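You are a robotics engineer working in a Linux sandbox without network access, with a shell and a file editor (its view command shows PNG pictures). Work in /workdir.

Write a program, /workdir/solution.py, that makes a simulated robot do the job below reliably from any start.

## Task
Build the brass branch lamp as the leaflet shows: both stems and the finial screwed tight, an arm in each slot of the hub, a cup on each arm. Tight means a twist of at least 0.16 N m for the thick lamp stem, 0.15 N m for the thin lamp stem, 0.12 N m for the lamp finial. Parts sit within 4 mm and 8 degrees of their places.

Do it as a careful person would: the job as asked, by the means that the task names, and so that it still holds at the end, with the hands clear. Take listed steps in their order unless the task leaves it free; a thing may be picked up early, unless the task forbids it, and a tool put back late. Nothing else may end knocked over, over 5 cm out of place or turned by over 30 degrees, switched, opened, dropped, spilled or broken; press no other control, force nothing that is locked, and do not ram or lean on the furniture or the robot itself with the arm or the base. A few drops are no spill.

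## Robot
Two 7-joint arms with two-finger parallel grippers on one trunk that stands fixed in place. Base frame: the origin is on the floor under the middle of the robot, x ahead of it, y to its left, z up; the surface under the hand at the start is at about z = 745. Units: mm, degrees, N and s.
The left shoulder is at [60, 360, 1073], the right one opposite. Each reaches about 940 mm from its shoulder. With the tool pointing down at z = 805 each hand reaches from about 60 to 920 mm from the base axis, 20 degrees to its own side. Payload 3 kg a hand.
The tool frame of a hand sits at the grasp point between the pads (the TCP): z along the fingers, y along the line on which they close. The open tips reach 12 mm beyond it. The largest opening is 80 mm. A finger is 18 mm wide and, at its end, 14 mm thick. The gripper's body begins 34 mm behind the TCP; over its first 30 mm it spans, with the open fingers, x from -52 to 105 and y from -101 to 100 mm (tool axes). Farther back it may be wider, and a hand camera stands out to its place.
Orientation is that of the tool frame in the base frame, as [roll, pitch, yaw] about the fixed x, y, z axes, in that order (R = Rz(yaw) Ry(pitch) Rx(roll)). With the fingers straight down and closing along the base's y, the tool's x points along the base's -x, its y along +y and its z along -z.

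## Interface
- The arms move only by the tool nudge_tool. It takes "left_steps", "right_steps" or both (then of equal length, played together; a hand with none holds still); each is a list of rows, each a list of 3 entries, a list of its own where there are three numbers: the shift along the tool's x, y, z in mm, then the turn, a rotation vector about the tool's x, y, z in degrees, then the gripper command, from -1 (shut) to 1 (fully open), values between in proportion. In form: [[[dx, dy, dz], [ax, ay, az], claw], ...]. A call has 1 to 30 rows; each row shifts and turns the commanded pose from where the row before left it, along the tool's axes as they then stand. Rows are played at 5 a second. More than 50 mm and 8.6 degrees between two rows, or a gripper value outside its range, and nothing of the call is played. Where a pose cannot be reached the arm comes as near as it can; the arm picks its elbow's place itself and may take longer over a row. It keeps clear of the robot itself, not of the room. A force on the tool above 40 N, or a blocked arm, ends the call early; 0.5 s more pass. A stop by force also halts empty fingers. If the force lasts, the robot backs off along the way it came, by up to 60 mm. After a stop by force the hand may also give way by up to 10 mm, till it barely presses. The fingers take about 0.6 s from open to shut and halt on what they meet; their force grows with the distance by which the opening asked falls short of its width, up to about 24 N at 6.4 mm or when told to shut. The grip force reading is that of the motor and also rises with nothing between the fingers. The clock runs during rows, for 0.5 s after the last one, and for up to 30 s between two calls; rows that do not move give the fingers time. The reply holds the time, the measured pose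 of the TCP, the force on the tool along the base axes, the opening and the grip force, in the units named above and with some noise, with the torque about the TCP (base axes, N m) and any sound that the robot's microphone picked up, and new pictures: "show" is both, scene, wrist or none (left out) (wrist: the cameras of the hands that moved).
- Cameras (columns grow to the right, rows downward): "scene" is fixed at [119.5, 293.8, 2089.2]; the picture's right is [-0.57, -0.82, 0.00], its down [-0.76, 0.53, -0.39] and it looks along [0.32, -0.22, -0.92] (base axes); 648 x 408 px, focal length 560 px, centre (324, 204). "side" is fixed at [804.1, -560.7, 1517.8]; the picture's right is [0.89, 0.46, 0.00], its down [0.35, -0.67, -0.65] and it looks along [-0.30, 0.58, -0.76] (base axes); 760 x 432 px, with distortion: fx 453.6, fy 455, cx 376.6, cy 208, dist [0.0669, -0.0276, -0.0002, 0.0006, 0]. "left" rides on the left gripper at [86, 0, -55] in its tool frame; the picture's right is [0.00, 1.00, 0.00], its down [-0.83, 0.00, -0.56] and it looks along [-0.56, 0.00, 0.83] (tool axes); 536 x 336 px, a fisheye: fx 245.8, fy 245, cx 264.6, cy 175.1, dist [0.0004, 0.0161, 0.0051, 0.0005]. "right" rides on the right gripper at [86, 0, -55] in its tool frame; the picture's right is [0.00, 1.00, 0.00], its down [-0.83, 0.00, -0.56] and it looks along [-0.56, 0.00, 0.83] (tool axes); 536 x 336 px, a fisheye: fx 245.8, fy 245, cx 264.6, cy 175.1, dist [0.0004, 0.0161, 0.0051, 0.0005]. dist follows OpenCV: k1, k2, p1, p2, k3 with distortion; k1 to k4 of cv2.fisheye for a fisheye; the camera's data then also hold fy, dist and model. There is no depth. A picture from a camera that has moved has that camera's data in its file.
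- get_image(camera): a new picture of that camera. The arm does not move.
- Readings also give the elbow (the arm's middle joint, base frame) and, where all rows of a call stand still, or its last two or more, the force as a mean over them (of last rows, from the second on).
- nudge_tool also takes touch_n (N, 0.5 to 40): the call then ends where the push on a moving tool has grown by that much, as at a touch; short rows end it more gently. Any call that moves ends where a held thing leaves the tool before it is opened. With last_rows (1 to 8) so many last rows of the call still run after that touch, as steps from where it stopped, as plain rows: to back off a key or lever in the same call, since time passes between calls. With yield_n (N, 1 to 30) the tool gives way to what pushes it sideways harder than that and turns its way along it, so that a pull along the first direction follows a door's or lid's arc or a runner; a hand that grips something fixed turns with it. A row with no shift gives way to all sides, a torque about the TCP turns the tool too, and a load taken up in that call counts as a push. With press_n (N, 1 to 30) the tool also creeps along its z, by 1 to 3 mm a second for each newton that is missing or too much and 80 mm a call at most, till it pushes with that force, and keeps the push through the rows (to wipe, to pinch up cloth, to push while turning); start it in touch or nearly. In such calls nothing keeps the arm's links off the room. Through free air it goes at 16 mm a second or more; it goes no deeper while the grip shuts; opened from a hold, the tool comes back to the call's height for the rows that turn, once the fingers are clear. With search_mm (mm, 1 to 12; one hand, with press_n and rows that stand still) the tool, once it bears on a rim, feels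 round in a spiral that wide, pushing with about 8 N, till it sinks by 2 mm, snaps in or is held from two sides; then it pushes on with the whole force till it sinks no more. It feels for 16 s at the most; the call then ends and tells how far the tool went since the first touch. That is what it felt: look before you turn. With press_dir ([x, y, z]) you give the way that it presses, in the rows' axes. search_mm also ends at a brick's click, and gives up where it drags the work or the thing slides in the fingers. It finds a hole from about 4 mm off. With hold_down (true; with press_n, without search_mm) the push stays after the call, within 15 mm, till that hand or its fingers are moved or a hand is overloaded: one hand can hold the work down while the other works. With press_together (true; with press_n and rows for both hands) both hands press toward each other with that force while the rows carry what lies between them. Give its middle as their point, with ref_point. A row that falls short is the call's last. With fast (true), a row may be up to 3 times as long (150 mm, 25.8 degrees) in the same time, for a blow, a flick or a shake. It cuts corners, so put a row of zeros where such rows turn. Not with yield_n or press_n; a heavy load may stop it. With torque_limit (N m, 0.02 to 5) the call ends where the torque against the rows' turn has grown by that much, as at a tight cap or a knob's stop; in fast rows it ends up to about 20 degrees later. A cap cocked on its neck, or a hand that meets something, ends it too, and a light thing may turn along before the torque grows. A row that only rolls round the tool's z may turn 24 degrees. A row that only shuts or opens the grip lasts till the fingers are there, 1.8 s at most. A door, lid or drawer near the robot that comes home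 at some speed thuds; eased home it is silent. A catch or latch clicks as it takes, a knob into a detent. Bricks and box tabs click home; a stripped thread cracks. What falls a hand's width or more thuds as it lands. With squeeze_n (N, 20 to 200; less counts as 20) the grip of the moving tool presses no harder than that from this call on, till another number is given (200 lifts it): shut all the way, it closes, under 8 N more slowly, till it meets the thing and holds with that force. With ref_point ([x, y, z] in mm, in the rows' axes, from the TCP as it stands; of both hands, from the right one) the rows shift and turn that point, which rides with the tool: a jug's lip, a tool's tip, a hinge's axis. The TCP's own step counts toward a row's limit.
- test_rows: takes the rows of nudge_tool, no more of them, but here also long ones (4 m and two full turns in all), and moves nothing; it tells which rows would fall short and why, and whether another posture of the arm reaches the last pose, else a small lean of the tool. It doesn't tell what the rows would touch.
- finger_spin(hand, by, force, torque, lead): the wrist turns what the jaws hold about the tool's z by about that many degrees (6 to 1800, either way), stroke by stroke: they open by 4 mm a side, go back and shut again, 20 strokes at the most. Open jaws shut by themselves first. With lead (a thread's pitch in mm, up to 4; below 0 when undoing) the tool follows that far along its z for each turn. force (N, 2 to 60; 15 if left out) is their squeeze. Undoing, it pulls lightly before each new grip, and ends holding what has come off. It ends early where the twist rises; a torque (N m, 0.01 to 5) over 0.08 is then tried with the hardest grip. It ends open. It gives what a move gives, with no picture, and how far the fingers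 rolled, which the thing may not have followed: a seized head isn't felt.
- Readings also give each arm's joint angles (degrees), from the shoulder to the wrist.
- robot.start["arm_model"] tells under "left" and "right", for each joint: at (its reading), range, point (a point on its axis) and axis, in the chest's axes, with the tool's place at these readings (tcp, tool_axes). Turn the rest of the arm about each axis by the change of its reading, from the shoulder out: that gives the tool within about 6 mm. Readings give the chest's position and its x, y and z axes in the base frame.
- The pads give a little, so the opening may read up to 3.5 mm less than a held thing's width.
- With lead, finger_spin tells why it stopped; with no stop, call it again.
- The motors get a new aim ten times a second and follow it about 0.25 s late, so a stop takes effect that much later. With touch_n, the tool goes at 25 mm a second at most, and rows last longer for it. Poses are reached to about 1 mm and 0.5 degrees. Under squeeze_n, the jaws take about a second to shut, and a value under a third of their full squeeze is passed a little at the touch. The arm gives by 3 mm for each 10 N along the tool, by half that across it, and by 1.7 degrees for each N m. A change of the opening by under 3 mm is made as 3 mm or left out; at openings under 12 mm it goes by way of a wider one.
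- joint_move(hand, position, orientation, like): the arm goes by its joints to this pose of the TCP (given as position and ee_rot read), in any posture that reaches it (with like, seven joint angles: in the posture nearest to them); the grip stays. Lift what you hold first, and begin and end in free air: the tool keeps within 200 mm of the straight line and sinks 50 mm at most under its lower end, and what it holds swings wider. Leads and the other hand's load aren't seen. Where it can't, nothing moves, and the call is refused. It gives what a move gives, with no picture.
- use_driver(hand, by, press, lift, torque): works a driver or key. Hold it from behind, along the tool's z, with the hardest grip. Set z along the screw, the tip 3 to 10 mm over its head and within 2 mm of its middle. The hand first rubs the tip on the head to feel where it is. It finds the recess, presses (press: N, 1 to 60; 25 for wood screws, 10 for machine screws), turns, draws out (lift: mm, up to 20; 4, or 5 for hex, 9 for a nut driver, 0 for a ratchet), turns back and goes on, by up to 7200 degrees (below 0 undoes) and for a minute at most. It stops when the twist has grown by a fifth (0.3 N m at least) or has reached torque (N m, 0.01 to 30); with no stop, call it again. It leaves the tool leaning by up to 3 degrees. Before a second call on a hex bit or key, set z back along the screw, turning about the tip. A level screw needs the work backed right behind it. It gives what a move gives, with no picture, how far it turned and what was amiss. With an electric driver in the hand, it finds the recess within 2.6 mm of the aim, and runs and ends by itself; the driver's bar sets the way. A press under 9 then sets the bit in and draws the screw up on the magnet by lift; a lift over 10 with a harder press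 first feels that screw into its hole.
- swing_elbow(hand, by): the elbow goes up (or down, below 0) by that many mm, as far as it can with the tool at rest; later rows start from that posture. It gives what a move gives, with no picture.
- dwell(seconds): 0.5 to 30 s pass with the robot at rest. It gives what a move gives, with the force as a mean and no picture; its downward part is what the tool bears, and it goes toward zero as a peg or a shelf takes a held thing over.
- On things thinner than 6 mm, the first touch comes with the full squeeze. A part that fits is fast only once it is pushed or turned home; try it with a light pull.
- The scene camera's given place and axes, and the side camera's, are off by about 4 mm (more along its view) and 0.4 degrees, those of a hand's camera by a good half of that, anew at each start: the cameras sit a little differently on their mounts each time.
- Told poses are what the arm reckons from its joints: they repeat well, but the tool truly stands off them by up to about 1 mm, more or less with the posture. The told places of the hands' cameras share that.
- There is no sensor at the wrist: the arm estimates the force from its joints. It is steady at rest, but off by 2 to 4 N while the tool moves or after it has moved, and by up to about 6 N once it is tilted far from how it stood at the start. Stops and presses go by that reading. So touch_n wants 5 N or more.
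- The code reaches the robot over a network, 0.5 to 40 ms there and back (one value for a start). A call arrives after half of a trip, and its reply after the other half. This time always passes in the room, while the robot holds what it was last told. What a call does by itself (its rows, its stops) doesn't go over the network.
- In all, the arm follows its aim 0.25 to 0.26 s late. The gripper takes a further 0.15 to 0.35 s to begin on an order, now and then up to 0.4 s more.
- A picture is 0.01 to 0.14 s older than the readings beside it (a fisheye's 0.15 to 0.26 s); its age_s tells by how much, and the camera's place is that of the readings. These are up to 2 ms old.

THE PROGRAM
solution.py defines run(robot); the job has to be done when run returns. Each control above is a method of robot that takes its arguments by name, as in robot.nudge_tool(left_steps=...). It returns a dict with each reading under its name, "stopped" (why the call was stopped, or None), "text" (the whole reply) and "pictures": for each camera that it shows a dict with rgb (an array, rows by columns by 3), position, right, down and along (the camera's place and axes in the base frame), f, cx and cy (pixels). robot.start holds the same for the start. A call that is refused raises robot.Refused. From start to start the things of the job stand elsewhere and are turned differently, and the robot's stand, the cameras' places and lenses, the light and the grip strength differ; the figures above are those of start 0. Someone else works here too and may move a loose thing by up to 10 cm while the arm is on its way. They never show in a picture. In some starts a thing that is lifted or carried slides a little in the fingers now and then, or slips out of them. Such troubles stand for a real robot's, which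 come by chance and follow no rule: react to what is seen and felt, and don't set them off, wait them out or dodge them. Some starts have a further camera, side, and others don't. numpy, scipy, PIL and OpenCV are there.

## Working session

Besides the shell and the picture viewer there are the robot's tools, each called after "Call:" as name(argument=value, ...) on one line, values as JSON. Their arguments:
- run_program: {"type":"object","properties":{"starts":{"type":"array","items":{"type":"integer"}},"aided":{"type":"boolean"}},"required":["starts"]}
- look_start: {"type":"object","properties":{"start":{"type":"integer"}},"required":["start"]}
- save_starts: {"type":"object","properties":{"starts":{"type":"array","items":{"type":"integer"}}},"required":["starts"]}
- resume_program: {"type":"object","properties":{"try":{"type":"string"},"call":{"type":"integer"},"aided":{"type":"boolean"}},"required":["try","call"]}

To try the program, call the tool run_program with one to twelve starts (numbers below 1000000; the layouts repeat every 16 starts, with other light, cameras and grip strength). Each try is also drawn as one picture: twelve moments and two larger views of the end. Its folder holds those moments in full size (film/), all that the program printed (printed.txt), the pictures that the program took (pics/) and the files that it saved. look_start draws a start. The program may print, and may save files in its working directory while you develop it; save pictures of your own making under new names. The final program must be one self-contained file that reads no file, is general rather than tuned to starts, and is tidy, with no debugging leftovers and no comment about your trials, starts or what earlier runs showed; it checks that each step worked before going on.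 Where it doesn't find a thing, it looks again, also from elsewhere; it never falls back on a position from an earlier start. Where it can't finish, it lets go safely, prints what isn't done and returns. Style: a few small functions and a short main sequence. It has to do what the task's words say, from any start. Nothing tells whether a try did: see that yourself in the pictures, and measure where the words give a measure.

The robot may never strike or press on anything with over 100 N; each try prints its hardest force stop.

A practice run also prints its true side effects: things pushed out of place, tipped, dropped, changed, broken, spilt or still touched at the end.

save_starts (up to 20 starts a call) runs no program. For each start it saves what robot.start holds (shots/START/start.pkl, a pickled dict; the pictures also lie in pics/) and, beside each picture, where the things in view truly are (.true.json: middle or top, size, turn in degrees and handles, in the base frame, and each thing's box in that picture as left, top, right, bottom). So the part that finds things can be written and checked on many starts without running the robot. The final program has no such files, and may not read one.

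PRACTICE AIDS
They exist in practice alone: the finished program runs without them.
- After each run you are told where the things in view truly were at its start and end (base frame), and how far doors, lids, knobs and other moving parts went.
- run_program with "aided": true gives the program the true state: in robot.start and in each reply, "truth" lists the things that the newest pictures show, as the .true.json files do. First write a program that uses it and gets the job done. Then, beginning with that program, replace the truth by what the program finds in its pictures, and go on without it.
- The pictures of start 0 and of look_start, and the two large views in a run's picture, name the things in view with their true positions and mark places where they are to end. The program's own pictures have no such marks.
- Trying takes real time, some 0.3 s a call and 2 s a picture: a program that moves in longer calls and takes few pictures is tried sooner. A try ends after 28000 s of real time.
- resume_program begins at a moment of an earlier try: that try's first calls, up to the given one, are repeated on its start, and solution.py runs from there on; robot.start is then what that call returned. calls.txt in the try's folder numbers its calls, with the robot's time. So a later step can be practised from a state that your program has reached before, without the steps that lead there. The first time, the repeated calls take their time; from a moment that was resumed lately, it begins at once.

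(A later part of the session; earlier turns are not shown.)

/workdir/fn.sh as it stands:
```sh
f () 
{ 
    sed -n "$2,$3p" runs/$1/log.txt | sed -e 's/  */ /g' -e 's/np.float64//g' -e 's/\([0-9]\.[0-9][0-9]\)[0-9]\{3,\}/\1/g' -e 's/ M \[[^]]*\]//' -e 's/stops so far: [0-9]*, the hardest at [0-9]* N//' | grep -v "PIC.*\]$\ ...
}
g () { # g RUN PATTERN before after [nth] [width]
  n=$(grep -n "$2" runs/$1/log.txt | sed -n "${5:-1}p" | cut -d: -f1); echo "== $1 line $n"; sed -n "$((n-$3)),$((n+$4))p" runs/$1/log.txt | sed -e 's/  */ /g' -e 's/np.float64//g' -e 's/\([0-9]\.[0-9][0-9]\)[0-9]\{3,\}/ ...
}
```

Call:
run_program(starts=[140,149,151,156,167,155,161,165])

```text
start 140: the program ran to its end; ended at 1751 s after 899 calls; force stops 0; side effects: none; picture: runs/041_start140/film.png
truly, at the start (base frame, mm): slotted lamp hub middle [592.0, -41.0, 764.0], turned 166.0 degrees; lamp arm middle [459.0, 142.0, 758.0], turned -123.0 degrees; lamp arm middle [424.0, 320.0, 757.0], turned -25.0 degrees; lamp arm middle [561.0, 327.0, 776.0], turned -90.0 degrees; lamp arm middle [616.0, 327.0, 776.0], turned -90.0 degrees; lamp arm middle [690.0, 358.0, 767.0], turned -125.0 degrees; wick cup middle [540.0, -160.0, 766.0], turned 67.0 degrees; wick cup middle [417.0, -212.0, 766.0], turned -157.0 degrees; wick cup middle [667.0, -230.0, 766.0], turned 128.0 degrees; wick cup middle [499.0, -233.0, 766.0], turned 134.0 degrees; wick cup middle [630.0, -153.0, 766.0], turned -54.0 degrees; top dish middle [524.0, 452.0, 765.0], turned -154.0 degrees; thick lamp stem middle [475.0, 0.0, 770.0], turned 66.0 degrees; thin lamp stem middle [674.0, -64.0, 765.0], turned 12.0 degrees; lamp finial middle [444.0, -73.0, 765.0], turned 37.0 degrees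; lamp foot middle [591.0, 129.0, 773.0], turned -90.0 degrees
truly, at the end (base frame, mm): slotted lamp hub middle [589.0, 131.0, 856.0], turned -171.0 degrees; lamp arm middle [629.0, 91.0, 870.0], turned -45.0 degrees; lamp arm middle [563.0, 81.0, 870.0], turned -117.0 degrees; lamp arm middle [580.0, 187.0, 870.0], turned 99.0 degrees; lamp arm middle [639.0, 157.0, 870.0], turned 27.0 degrees; lamp arm middle [533.0, 141.0, 870.0], turned 171.0 degrees; wick cup middle [499.0, 146.0, 895.0], turned 46.0 degrees; wick cup middle [575.0, 221.0, 895.0], turned 151.0 degrees; wick cup middle [653.0, 67.0, 895.0], turned -102.0 degrees; wick cup middle [670.0, 172.0, 895.0], turned 115.0 degrees; wick cup middle [547.0, 50.0, 895.0], turned -28.0 degrees; top dish middle [588.0, 131.0, 941.0], turned 72.0 degrees; thick lamp stem middle [589.0, 131.0, 830.0], turned -90.0 degrees; thin lamp stem middle [589.0, 131.0, 914.0], turned 53.0 degrees; lamp finial middle [589.0, 131.0, 977.0], turned 72.0 degrees; teacloth middle [595.0, 633.0, 768.0], its own corners [[562.0, 618.0, 745.0], [631.0, 562.0, 746.0], [675.0, 702.0, 746.0], [505.0, 685.0, 746.0]], 29% lying open
Setback: the dish is not where it was
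Setback: the arm was not gripped
Setback: the arm was not gripped
Setback: the cup has slipped out
The lamp is built.

start 149: the program ran to its end; ended at 1511 s after 736 calls; force stops 0; side effects: none; picture: runs/041_start149/film.png
truly, at the start (base frame, mm): slotted lamp hub middle [600.0, -84.0, 764.0], turned -139.0 degrees; lamp arm middle [428.0, 395.0, 755.0], turned -134.0 degrees; lamp arm middle [506.0, 277.0, 776.0], turned -90.0 degrees; lamp arm middle [561.0, 277.0, 776.0], turned -90.0 degrees; lamp arm middle [468.0, 168.0, 758.0], turned -114.0 degrees; lamp arm middle [671.0, 277.0, 776.0], turned -90.0 degrees; wick cup middle [433.0, -257.0, 766.0], turned -170.0 degrees; wick cup middle [625.0, -272.0, 766.0], turned 94.0 degrees; wick cup middle [420.0, -146.0, 766.0], turned 34.0 degrees; wick cup middle [504.0, -216.0, 766.0], turned -180.0 degrees; wick cup middle [628.0, -164.0, 766.0], turned 180.0 degrees; top dish middle [541.0, 409.0, 765.0], turned -90.0 degrees; thick lamp stem middle [510.0, -165.0, 770.0], turned 64.0 degrees; thin lamp stem middle [463.0, -35.0, 765.0], turned 142.0 degrees; lamp finial middle [481.0, -105.0, 765.0], turned -9.0 degrees; lamp foot middle [591.0, 79.0, 773.0], turned -90.0 degrees
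truly, at the end (base frame, mm): slotted lamp hub middle [590.0, 80.0, 856.0], turned 125.0 degrees; lamp arm middle [572.0, 26.0, 870.0], turned -109.0 degrees; lamp arm middle [635.0, 46.0, 870.0], turned -37.0 degrees; lamp arm middle [573.0, 134.0, 870.0], turned 107.0 degrees; lamp arm middle [636.0, 112.0, 870.0], turned 35.0 degrees; lamp arm middle [533.0, 80.0, 870.0], turned 179.0 degrees; wick cup middle [664.0, 132.0, 895.0], turned -128.0 degrees; wick cup middle [663.0, 26.0, 895.0], turned 124.0 degrees; wick cup middle [563.0, 166.0, 895.0], turned 16.0 degrees; wick cup middle [499.0, 80.0, 895.0], turned -159.0 degrees; wick cup middle [561.0, -7.0, 895.0], turned -92.0 degrees; top dish middle [590.0, 80.0, 941.0], turned -22.0 degrees; thick lamp stem middle [590.0, 80.0, 830.0], turned 60.0 degrees; thin lamp stem middle [590.0, 80.0, 914.0], turned 91.0 degrees; lamp finial middle [590.0, 80.0, 977.0], turned 43.0 degrees; teacloth middle [595.0, 583.0, 768.0], its own corners [[562.0, 568.0, 745.0], [631.0, 512.0, 746.0], [675.0, 652.0, 746.0], [505.0, 635.0, 746.0]], 29% lying open
Setback: the left hand finds no clear route
Setback: the arm has slipped out
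The lamp is built.

start 151: the program ran to its end; ended at 1496 s after 706 calls; force stops 0; side effects: none; picture: runs/041_start151/film.png
truly, at the start (base frame, mm): slotted lamp hub middle [707.0, -79.0, 764.0], turned 45.0 degrees; lamp arm middle [514.0, 225.0, 755.0], turned 36.0 degrees; lamp arm middle [606.0, 277.0, 776.0], turned -90.0 degrees; lamp arm middle [528.0, 177.0, 758.0], turned -99.0 degrees; lamp arm middle [798.0, 431.0, 758.0], turned -140.0 degrees; lamp arm middle [814.0, 264.0, 758.0], turned 117.0 degrees; wick cup middle [535.0, -194.0, 766.0], turned 92.0 degrees; wick cup middle [641.0, -191.0, 766.0], turned -90.0 degrees; wick cup middle [729.0, -166.0, 766.0], turned -25.0 degrees; wick cup middle [564.0, -288.0, 766.0], turned 163.0 degrees; wick cup middle [689.0, -289.0, 766.0], turned -6.0 degrees; top dish middle [578.0, 436.0, 765.0], turned 50.0 degrees; thick lamp stem middle [637.0, -234.0, 770.0], turned 91.0 degrees; thin lamp stem middle [605.0, -42.0, 765.0], turned 45.0 degrees; lamp finial middle [609.0, -101.0, 765.0], turned 141.0 degrees; lamp foot middle [691.0, 79.0, 773.0], turned -90.0 degrees
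truly, at the end (base frame, mm): slotted lamp hub middle [648.0, 81.0, 856.0], turned 114.0 degrees; lamp arm middle [686.0, 38.0, 870.0], turned -48.0 degrees; lamp arm middle [643.0, 137.0, 870.0], turned 96.0 degrees; lamp arm middle [700.0, 103.0, 870.0], turned 24.0 degrees; lamp arm middle [619.0, 32.0, 870.0], turned -120.0 degrees; lamp arm middle [593.0, 93.0, 870.0], turned 168.0 degrees; wick cup middle [639.0, 171.0, 895.0], turned 77.0 degrees; wick cup middle [709.0, 13.0, 895.0], turned 37.0 degrees; wick cup middle [731.0, 117.0, 895.0], turned 148.0 degrees; wick cup middle [602.0, 2.0, 895.0], turned 151.0 degrees; wick cup middle [559.0, 100.0, 895.0], turned -173.0 degrees; top dish middle [648.0, 81.0, 941.0], turned -69.0 degrees; thick lamp stem middle [648.0, 80.0, 830.0], turned -90.0 degrees; thin lamp stem middle [648.0, 80.0, 914.0], turned -74.0 degrees; lamp finial middle [648.0, 80.0, 977.0], turned -154.0 degrees; teacloth middle [695.0, 583.0, 768.0], its own corners [[662.0, 568.0, 745.0], [731.0, 512.0, 746.0], [775.0, 652.0, 746.0], [605.0, 634.0, 746.0]], 29% lying open
Setback: the arm was not gripped
The lamp is built.

start 156: the program ran to its end; ended at 1203 s after 541 calls; force stops 0; side effects: none; picture: runs/041_start156/film.png
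truly, at the start (base frame, mm): slotted lamp hub middle [592.0, -41.0, 764.0], turned 166.0 degrees; lamp arm middle [459.0, 142.0, 758.0], turned -123.0 degrees; lamp arm middle [424.0, 320.0, 757.0], turned -25.0 degrees; lamp arm middle [561.0, 327.0, 776.0], turned -90.0 degrees; lamp arm middle [616.0, 327.0, 776.0], turned -90.0 degrees; lamp arm middle [690.0, 359.0, 767.0], turned -125.0 degrees; wick cup middle [540.0, -160.0, 766.0], turned 67.0 degrees; wick cup middle [417.0, -212.0, 766.0], turned -157.0 degrees; wick cup middle [667.0, -230.0, 766.0], turned 128.0 degrees; wick cup middle [499.0, -233.0, 766.0], turned 134.0 degrees; wick cup middle [630.0, -153.0, 766.0], turned -54.0 degrees; top dish middle [524.0, 452.0, 765.0], turned -154.0 degrees; thick lamp stem middle [475.0, 0.0, 770.0], turned 66.0 degrees; thin lamp stem middle [674.0, -64.0, 765.0], turned 12.0 degrees; lamp finial middle [444.0, -73.0, 765.0], turned 37.0 degrees; lamp foot middle [591.0, 129.0, 773.0], turned -90.0 degrees
truly, at the end (base frame, mm): slotted lamp hub middle [589.0, 128.0, 856.0], turned -18.0 degrees; lamp arm middle [635.0, 95.0, 870.0], turned -36.0 degrees; lamp arm middle [456.0, -21.0, 758.0], turned 177.0 degrees; lamp arm middle [572.0, 183.0, 870.0], turned 108.0 degrees; lamp arm middle [635.0, 162.0, 870.0], turned 36.0 degrees; lamp arm middle [690.0, 359.0, 767.0], turned -125.0 degrees; wick cup middle [540.0, -160.0, 766.0], turned 67.0 degrees; wick cup middle [417.0, -212.0, 766.0], turned -157.0 degrees; wick cup middle [667.0, -230.0, 766.0], turned 128.0 degrees; wick cup middle [499.0, -233.0, 766.0], turned 134.0 degrees; wick cup middle [630.0, -153.0, 766.0], turned -54.0 degrees; top dish middle [589.0, 129.0, 941.0], turned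 -94.0 degrees; thick lamp stem middle [589.0, 129.0, 830.0], turned -90.0 degrees; thin lamp stem middle [589.0, 129.0, 914.0], turned 71.0 degrees; lamp finial middle [589.0, 129.0, 977.0], turned 89.0 degrees; teacloth middle [595.0, 633.0, 768.0], its own corners [[562.0, 618.0, 745.0], [631.0, 562.0, 746.0], [675.0, 702.0, 746.0], [505.0, 685.0, 746.0]], 29% lying open
Setback: the arm was not handed over
Setback: the arm has slipped out
Setback: the arm was not handed over
Setback: the arm has slipped out
Setback: the arm has slipped out
Not done: arm, arm, cup, cup, cup, cup, cup, the last check of threads and seats

start 167: the program ran to its end; ended at 1739 s after 768 calls; force stops 0; side effects: none; picture: runs/041_start167/film.png
truly, at the start (base frame, mm): slotted lamp hub middle [707.0, -79.0, 764.0], turned 45.0 degrees; lamp arm middle [514.0, 225.0, 755.0], turned 36.0 degrees; lamp arm middle [606.0, 277.0, 776.0], turned -90.0 degrees; lamp arm middle [528.0, 177.0, 758.0], turned -99.0 degrees; lamp arm middle [798.0, 431.0, 758.0], turned -140.0 degrees; lamp arm middle [814.0, 264.0, 758.0], turned 117.0 degrees; wick cup middle [535.0, -194.0, 766.0], turned 92.0 degrees; wick cup middle [641.0, -191.0, 766.0], turned -90.0 degrees; wick cup middle [729.0, -166.0, 766.0], turned -25.0 degrees; wick cup middle [564.0, -288.0, 766.0], turned 163.0 degrees; wick cup middle [689.0, -289.0, 766.0], turned -6.0 degrees; top dish middle [578.0, 436.0, 765.0], turned 50.0 degrees; thick lamp stem middle [637.0, -234.0, 770.0], turned 91.0 degrees; thin lamp stem middle [605.0, -42.0, 765.0], turned 45.0 degrees; lamp finial middle [609.0, -101.0, 765.0], turned 141.0 degrees; lamp foot middle [691.0, 79.0, 773.0], turned -90.0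 degrees
truly, at the end (base frame, mm): slotted lamp hub middle [645.0, 81.0, 856.0], turned 40.0 degrees; lamp arm middle [615.0, 33.0, 870.0], turned -122.0 degrees; lamp arm middle [641.0, 138.0, 870.0], turned 94.0 degrees; lamp arm middle [697.0, 103.0, 870.0], turned 22.0 degrees; lamp arm middle [682.0, 39.0, 870.0], turned -50.0 degrees; lamp arm middle [590.0, 95.0, 870.0], turned 166.0 degrees; wick cup middle [638.0, 172.0, 895.0], turned 77.0 degrees; wick cup middle [704.0, 13.0, 895.0], turned 5.0 degrees; wick cup middle [556.0, 103.0, 895.0], turned -68.0 degrees; wick cup middle [597.0, 5.0, 895.0], turned 150.0 degrees; wick cup middle [729.0, 116.0, 895.0], turned 148.0 degrees; top dish middle [645.0, 82.0, 941.0], turned -52.0 degrees; thick lamp stem middle [645.0, 82.0, 830.0], turned -96.0 degrees; thin lamp stem middle [645.0, 82.0, 914.0], turned 127.0 degrees; lamp finial middle [645.0, 82.0, 977.0], turned 78.0 degrees; teacloth middle [695.0, 583.0, 768.0], its own corners [[662.0, 568.0, 745.0], [731.0, 512.0, 746.0], [775.0, 652.0, 746.0], [605.0, 634.0, 746.0]], 29% lying open
Setback: the hub is not where it was
Setback: the arm was not gripped
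Setback: the threads are not felt to be tight
The lamp is built.

start 155: the program ran to its end; ended at 1353 s after 625 calls; force stops 0; side effects: none; picture: runs/041_start155/film.png
truly, at the start (base frame, mm): slotted lamp hub middle [718.0, -152.0, 764.0], turned -67.0 degrees; lamp arm middle [513.0, 274.0, 756.0], turned 84.0 degrees; lamp arm middle [540.0, 214.0, 767.0], turned -133.0 degrees; lamp arm middle [518.0, 143.0, 756.0], turned -4.0 degrees; lamp arm middle [716.0, 227.0, 776.0], turned -90.0 degrees; lamp arm middle [771.0, 227.0, 776.0], turned -90.0 degrees; wick cup middle [523.0, -169.0, 766.0], turned 80.0 degrees; wick cup middle [654.0, -304.0, 766.0], turned -161.0 degrees; wick cup middle [762.0, -234.0, 766.0], turned -127.0 degrees; wick cup middle [567.0, -323.0, 766.0], turned 65.0 degrees; wick cup middle [752.0, -315.0, 766.0], turned 125.0 degrees; top dish middle [596.0, 366.0, 765.0], turned -111.0 degrees; thick lamp stem middle [571.0, -101.0, 798.0], turned -90.0 degrees; thin lamp stem middle [631.0, -161.0, 800.0], turned -90.0 degrees; lamp finial middle [612.0, -92.0, 765.0], turned 39.0 degrees; lamp foot middle [691.0, 29.0, 773.0], turned -90.0 degrees
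truly, at the end (base frame, mm): slotted lamp hub middle [647.0, 31.0, 856.0], turned 119.0 degrees; lamp arm middle [623.0, -21.0, 870.0], turned -115.0 degrees; lamp arm middle [688.0, -8.0, 870.0], turned -43.0 degrees; lamp arm middle [696.0, 58.0, 870.0], turned 29.0 degrees; lamp arm middle [590.0, 37.0, 870.0], turned 173.0 degrees; lamp arm middle [636.0, 86.0, 870.0], turned 101.0 degrees; wick cup middle [629.0, 120.0, 895.0], turned 82.0 degrees; wick cup middle [726.0, 75.0, 895.0], turned 47.0 degrees; wick cup middle [714.0, -31.0, 895.0], turned 47.0 degrees; wick cup middle [608.0, -52.0, 895.0], turned 47.0 degrees; wick cup middle [556.0, 42.0, 895.0], turned 80.0 degrees; top dish middle [647.0, 30.0, 941.0], turned 142.0 degrees; thick lamp stem middle [647.0, 30.0, 830.0], turned -55.0 degrees; thin lamp stem middle [647.0, 30.0, 914.0], turned -97.0 degrees; lamp finial middle [647.0, 30.0, 977.0], turned -145.0 degrees; teacloth middle [695.0, 533.0, 768.0], its own corners [[662.0, 518.0, 745.0], [731.0, 462.0, 746.0], [775.0, 602.0, 746.0], [605.0, 585.0, 746.0]], 29% lying open
The lamp is built.

start 161: the program ran to its end; ended at 1659 s after 816 calls; force stops 0; side effects: none; picture: runs/041_start161/film.png
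truly, at the start (base frame, mm): slotted lamp hub middle [765.0, -100.0, 764.0], turned -170.0 degrees; lamp arm middle [545.0, 289.0, 767.0], turned 162.0 degrees; lamp arm middle [548.0, 217.0, 758.0], turned -156.0 degrees; lamp arm middle [520.0, 75.0, 756.0], turned 17.0 degrees; lamp arm middle [716.0, 277.0, 776.0], turned -90.0 degrees; lamp arm middle [790.0, 281.0, 758.0], turned -119.0 degrees; wick cup middle [516.0, -134.0, 766.0], turned -103.0 degrees; wick cup middle [744.0, -269.0, 766.0], turned 166.0 degrees; wick cup middle [536.0, -44.0, 766.0], turned 116.0 degrees; wick cup middle [529.0, -271.0, 766.0], turned -35.0 degrees; wick cup middle [621.0, -284.0, 766.0], turned -29.0 degrees; top dish middle [562.0, 411.0, 765.0], turned 157.0 degrees; thick lamp stem middle [612.0, -179.0, 770.0], turned 131.0 degrees; thin lamp stem middle [675.0, -120.0, 765.0], turned -57.0 degrees; lamp finial middle [603.0, -79.0, 765.0], turned 67.0 degrees; lamp foot middle [691.0, 79.0, 773.0], turned -90.0 degrees
truly, at the end (base frame, mm): slotted lamp hub middle [648.0, 78.0, 856.0], turned -175.0 degrees; lamp arm middle [619.0, 29.0, 870.0], turned -121.0 degrees; lamp arm middle [686.0, 35.0, 870.0], turned -49.0 degrees; lamp arm middle [700.0, 100.0, 870.0], turned 23.0 degrees; lamp arm middle [643.0, 134.0, 870.0], turned 95.0 degrees; lamp arm middle [593.0, 91.0, 870.0], turned 167.0 degrees; wick cup middle [732.0, 114.0, 895.0], turned -177.0 degrees; wick cup middle [602.0, 0.0, 895.0], turned -138.0 degrees; wick cup middle [640.0, 168.0, 895.0], turned 1.0 degrees; wick cup middle [560.0, 98.0, 895.0], turned 113.0 degrees; wick cup middle [708.0, 10.0, 895.0], turned 149.0 degrees; top dish middle [648.0, 79.0, 941.0], turned -136.0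 degrees; thick lamp stem middle [648.0, 78.0, 830.0], turned 59.0 degrees; thin lamp stem middle [648.0, 78.0, 914.0], turned -82.0 degrees; lamp finial middle [648.0, 78.0, 977.0], turned 80.0 degrees; teacloth middle [695.0, 583.0, 768.0], its own corners [[662.0, 568.0, 745.0], [731.0, 512.0, 746.0], [775.0, 652.0, 746.0], [605.0, 634.0, 746.0]], 29% lying open
Setback: the dish has slipped out
Setback: the arm has slipped out
Setback: the arm has slipped out
Setback: the arm has slipped out
Setback: the arm has slipped out
The lamp is built.

start 165: the program ran to its end; ended at 1344 s after 630 calls; force stops 0; side effects: none; picture: runs/041_start165/film.png
truly, at the start (base frame, mm): slotted lamp hub middle [600.0, -84.0, 764.0], turned -139.0 degrees; lamp arm middle [428.0, 395.0, 755.0], turned -134.0 degrees; lamp arm middle [506.0, 277.0, 776.0], turned -90.0 degrees; lamp arm middle [561.0, 277.0, 776.0], turned -90.0 degrees; lamp arm middle [468.0, 168.0, 758.0], turned -114.0 degrees; lamp arm middle [671.0, 277.0, 776.0], turned -90.0 degrees; wick cup middle [433.0, -257.0, 766.0], turned -170.0 degrees; wick cup middle [625.0, -272.0, 766.0], turned 94.0 degrees; wick cup middle [420.0, -146.0, 766.0], turned 34.0 degrees; wick cup middle [504.0, -216.0, 766.0], turned -180.0 degrees; wick cup middle [628.0, -164.0, 766.0], turned 180.0 degrees; top dish middle [541.0, 409.0, 765.0], turned -90.0 degrees; thick lamp stem middle [510.0, -165.0, 770.0], turned 64.0 degrees; thin lamp stem middle [463.0, -35.0, 765.0], turned 142.0 degrees; lamp finial middle [481.0, -105.0, 765.0], turned -9.0 degrees; lamp leaflet middle [850.0, 109.0, 878.0], turned -91.0 degrees
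truly, at the end (base frame, mm): slotted lamp hub middle [591.0, 79.0, 856.0], turned 126.0 degrees; lamp arm middle [574.0, 25.0, 870.0], turned -108.0 degrees; lamp arm middle [637.0, 46.0, 870.0], turned -36.0 degrees; lamp arm middle [574.0, 133.0, 870.0], turned 108.0 degrees; lamp arm middle [637.0, 112.0, 870.0], turned 36.0 degrees; lamp arm middle [534.0, 79.0, 870.0], turned -180.0 degrees; wick cup middle [564.0, -8.0, 895.0], turned 90.0 degrees; wick cup middle [500.0, 78.0, 895.0], turned -52.0 degrees; wick cup middle [563.0, 165.0, 895.0], turned 18.0 degrees; wick cup middle [665.0, 26.0, 895.0], turned -56.0 degrees; wick cup middle [665.0, 133.0, 895.0], turned 160.0 degrees; top dish middle [592.0, 78.0, 941.0], turned -166.0 degrees; thick lamp stem middle [591.0, 79.0, 830.0], turned 59.0 degrees; thin lamp stem middle [591.0, 79.0, 914.0], turned 91.0 degrees; lamp finial middle [591.0, 79.0, 977.0], turned 41.0 degrees; teacloth middle [595.0, 583.0, 768.0], its own corners [[562.0, 568.0, 745.0], [631.0, 512.0, 746.0], [675.0, 652.0, 746.0], [505.0, 635.0, 746.0]], 29% lying open
Setback: the dish is not where it was
The lamp is built.
```

```bash
cd /workdir; . ./fn.sh; ls runs/041_start156 | head -20; grep -n "Setback\|^pick\|PICK\|STEP" runs/041_start156/log.txt | cut -c1-200 | head -60; wc runs/041_start156/log.txt; cat src/l_main.py
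```

```text
calls.txt
film
film.png
log.txt
pics
printed.txt
solution.py
state137.pkl
state161.pkl
state206.pkl
state240.pkl
state284.pkl
state340.pkl
state69.pkl
state94.pkl
74:pick thick stem right hold 1 cost 24.4 [433.8  17.9 770.4] yaw 153.7 tilt 90.1
156:pick hub left hold 0 cost 13.4 [592.  -42.2 753.3] yaw 75.9 tilt 0.1
214:pick thin stem left hold 1 cost 23.0 [662.2 -19.2 765.2] yaw 99.8 tilt 90.1
297:pick dish left hold 0 cost 17.3 [523.8 451.5 752.8] yaw 8.8 tilt 0.3
355:pick finial left hold 1 cost 26.9 [454.3 -96.2 766.2] yaw -65.3 tilt 92.0
455:pick arm left hold 0 cost 22.0 [616.4 325.1 775.7] yaw -89.8 tilt 1.8
517:pick arm left hold 18 cost 27.6 [458.4 140.3 758.3] yaw -123.4 tilt 89.9
604:pick arm left hold 6 cost 33.9 [561.2 325.2 775.6] yaw -90.0 tilt 1.7
712:pick arm right hold 50 cost 35.5 [425.3 318.6 758. ] yaw -24.8 tilt 90.1
834:pick arm left hold 22 cost 33.2 [460.3 277.9 758.3] yaw -89.4 tilt 90.0
922:pick arm left hold 22 cost 32.6 [458.5 272.9 758.3] yaw -89.1 tilt 89.9
1043:pick arm left hold 22 cost 29.3 [459.5 -22.  758.8] yaw 179.4 tilt 90.0
1131:pick arm left hold 22 cost 29.5 [458.2 -18.1 758.6] yaw 177.5 tilt 90.0
  1152  19715 101019 runs/041_start156/log.txt


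# ---------------------------------------------------------------- the job

def free_hands(bench):
    """Backs the hands away from whatever they are close to, and sets down what they hold."""
    for hand in bench.hands:
        hand.play(still=2)
        if hand.empty:
            release(hand)
        balls = np.vstack([bench.obstacles(hand.part), hand.other.balls()])
        if hand.pose[2, 3] < BOARD + 40 or hand_room(hand.pose[None], hand.width, balls)[0] < 12:
            hand.feel(LIFT @ hand.aim if hand.part else hand.aim @ BACK[2], 10, 12)
    for hand in bench.hands:
        if hand.part:
            put_down(bench, hand)


def find_strays(bench):
    """Looks for missing parts on the lamp itself, at the places that they were meant for."""
    views = []
    for place in bench.vacant():
        if bench.missing(place.shape) and (place.carrier in bench.lamp or place.shape is CUP and len(bench.lamp) > len(COLUMN)):
            views = views or look_at_lamp(bench)
            result = on_lamp(place.shape, place.pose, views)
            if sits(result, place.pose) and result.support > 0.55 and place.carrier in bench.lamp:
                bench.lamp.append(place)
                continue
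            result = max((locate(place.shape, shift(z=up) @ place.pose, views, ASKEW) for up in (4, place.shape.entry)),
                         key=lambda result: result.merit)
            if result.support > 0.55:
                result = locate(place.shape, result.pose, views + look_closely(bench, place), ASKEW)
            if result.support > 0.55:
                bench.loose.append(Part(place.shape, inverse(bench.lamp[0].pose) @ result.pose, bench.lamp[0]))


def look_round(bench, setbacks):
    """Finds the parts; after a setback, and while any is missing, it looks from elsewhere."""
    for aside in np.roll((0, -70, 70), setbacks // 2):
        survey(bench, aside)
        if bench.lamp:
            find_strays(bench)
        if not any(bench.missing(shape) for shape in KIT):
            return
    if not bench.lamp:
        raise Trouble("the foot is not found")


def draw_near(bench, hand):
    """Slides the lamp by its thick stem toward the robot, if its far side would be out of reach."""
    foot = bench.lamp[0]
    moves = np.array([(-x, y, 0) for x in range(0, 46, 15) for y in (-20, 0, 20) if np.hypot(x, y) < 48])
    others = cKDTree(np.vstack([part.cloud for part in bench.loose] + [BLOCKS[:, :3] + (*bench.board, 0)])[:, :2])
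    ends = foot.pose[:2, 3] + moves[:, :2]
    room = others.query(ends)[0]
    move = moves[np.argmin(np.maximum(ends[:, 0], 650) + norm(moves) / 20 - np.minimum(room, 110) / 3 + 99 * (room < 74))]
    log("draw near", move)  #DEV
    if move[0]:
        hand.feel(hand.aim @ inverse(BACK[2]), 10)
        hand.grip(0)
        hand.move(shift(*move) @ hand.aim, 5)
        foot.put(shift(*move) @ foot.pose)
        let_go(hand)


def turn_hub(bench, hub):
    """Chooses the turn of the hub at which the hands reach its slots most easily."""
    turns = hub.pose @ turn(Z, np.arange(0, 72, 6))
    tools = shift(z=30) @ turns[:, None, None] @ IN_SLOTS[:, None] @ ARM.grasps[1:3]
    awkward = np.min([hand.chain.reach(tools.reshape(-1, 4, 4))[1] for hand in bench.hands], 0)
    cost = np.minimum(awkward.reshape(tools.shape[:3]).min(2), 20).sum(1)
    log("hub turn", cost)  #DEV
    hub.put(turns[np.argmin(cost + np.roll(cost, 1) + np.roll(cost, -1))], hub.carrier)


def mount(bench, place):
    hand = fetch(bench, place.shape, place.pose)
    seat(bench, hand, place)
    return hand


def build_column(bench):
    for place in bench.vacant():
        if place.shape is HUB:
            turn_hub(bench, place)
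        if place.shape in COLUMN:
            hand = mount(bench, place)
            if place.shape is THICK:
                draw_near(bench, hand)
            checkpoint(bench)  #DEV


def build_branches(bench):
    """Mounts the arms from the farthest to the nearest, then the cups from left to right."""
    find_slots(bench, look_at_lamp(bench))
    for shape, axis in ((ARM, 0), (CUP, 1)):
        for place in sorted(bench.vacant(), key=lambda place: -place.pose[axis, 3]):
            if place.shape is shape:
                mount(bench, place)
                checkpoint(bench)  #DEV


def retighten(bench):
    """Twists the finial once more: the three threads lie in a row, so each of them bears that twist."""
    finial = bench.places[len(COLUMN)]
    choice = best_pick(bench, bench.hands, [finial], PLAIN[:1])
    if not choice:
        raise Trouble("the finial is out of reach")
    hand, grasp = choice.hand, inverse(finial.pose) @ choice.tool
    park(bench, hand.other)
    travel(bench, hand, choice.tool @ BACK[2], choice.joints)
    find_lamp(bench, [hand.look()])
    hand.opening = FINIAL.widths[0] + 2 * PLAY
    hand.move(finial.pose @ grasp @ BACK[1], 12)
    tight = hand.feel(finial.pose @ grasp, 3) < 3 and tighten(hand, FINIAL, THICK.twist)
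    let_go(hand)
    checkpoint(bench)  #DEV
    if not tight:
        raise Trouble("the threads are not felt to be tight")


def inspect(bench):
    """Looks over the arms and cups once more; one that does not sit right no longer counts as mounted."""
    views = look_at_lamp(bench)
    find_slots(bench, views)
    for part in [part for part in bench.lamp if part.shape in (ARM, CUP)]:
        if not (sits(on_lamp(part.shape, part.pose, views), part.pose)
                or sits(on_lamp(part.shape, part.pose, look_closely(bench, part)), part.pose)):
            bench.lamp = [other for other in bench.lamp if part not in (other, other.carrier)]
            raise Trouble(f"one {part.shape.name} no longer sits right")


def build(bench):
    """Builds on from what stands; after trouble it looks round anew, as long as that leads further."""
    progress = []
    while len(progress) < 16 and progress.count(len(bench.lamp)) < 5:
        try:
            free_hands(bench)
            look_round(bench, len(progress))
            for stray in [part for part in bench.loose if part.carrier]:
                move_aside(bench, stray)
            build_column(bench)
            build_branches(bench)
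            retighten(bench)
            inspect(bench)
            return True
        except Exception as trouble:
            print("Setback:", trouble)
            log("UNEXPECTED", __import__("traceback").format_exc()) if not isinstance(trouble, Trouble) else None  #DEV
            log("TROUBLE", trouble)  #DEV
            on_trouble(bench)  #DEV
            progress.append(len(bench.lamp))
    return False


def clear_away(bench):
    """Empties and parks the hands; what cannot be set down in a chosen spot is lowered where it is."""
    with suppress(Exception):
        free_hands(bench)
    for hand in bench.hands:
        try:
            if hand.part:
                hand.feel(shift(z=TABLE - hand.pose[2, 3]) @ hand.aim)
                let_go(hand)
            park(bench, hand)
        except Exception as trouble:
            print(f"Not done: the {hand.name} hand is not parked, as", trouble)


def run(robot):
    warnings.simplefilter("ignore")
    bench = Bench(robot)
    inspected = build(bench)
    clear_away(bench)
    if inspected:
        print("The lamp is built.")
    else:
        print("Not done:", ", ".join([place.shape.name for place in bench.vacant()] + ["the last check of threads and seats"]))
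```

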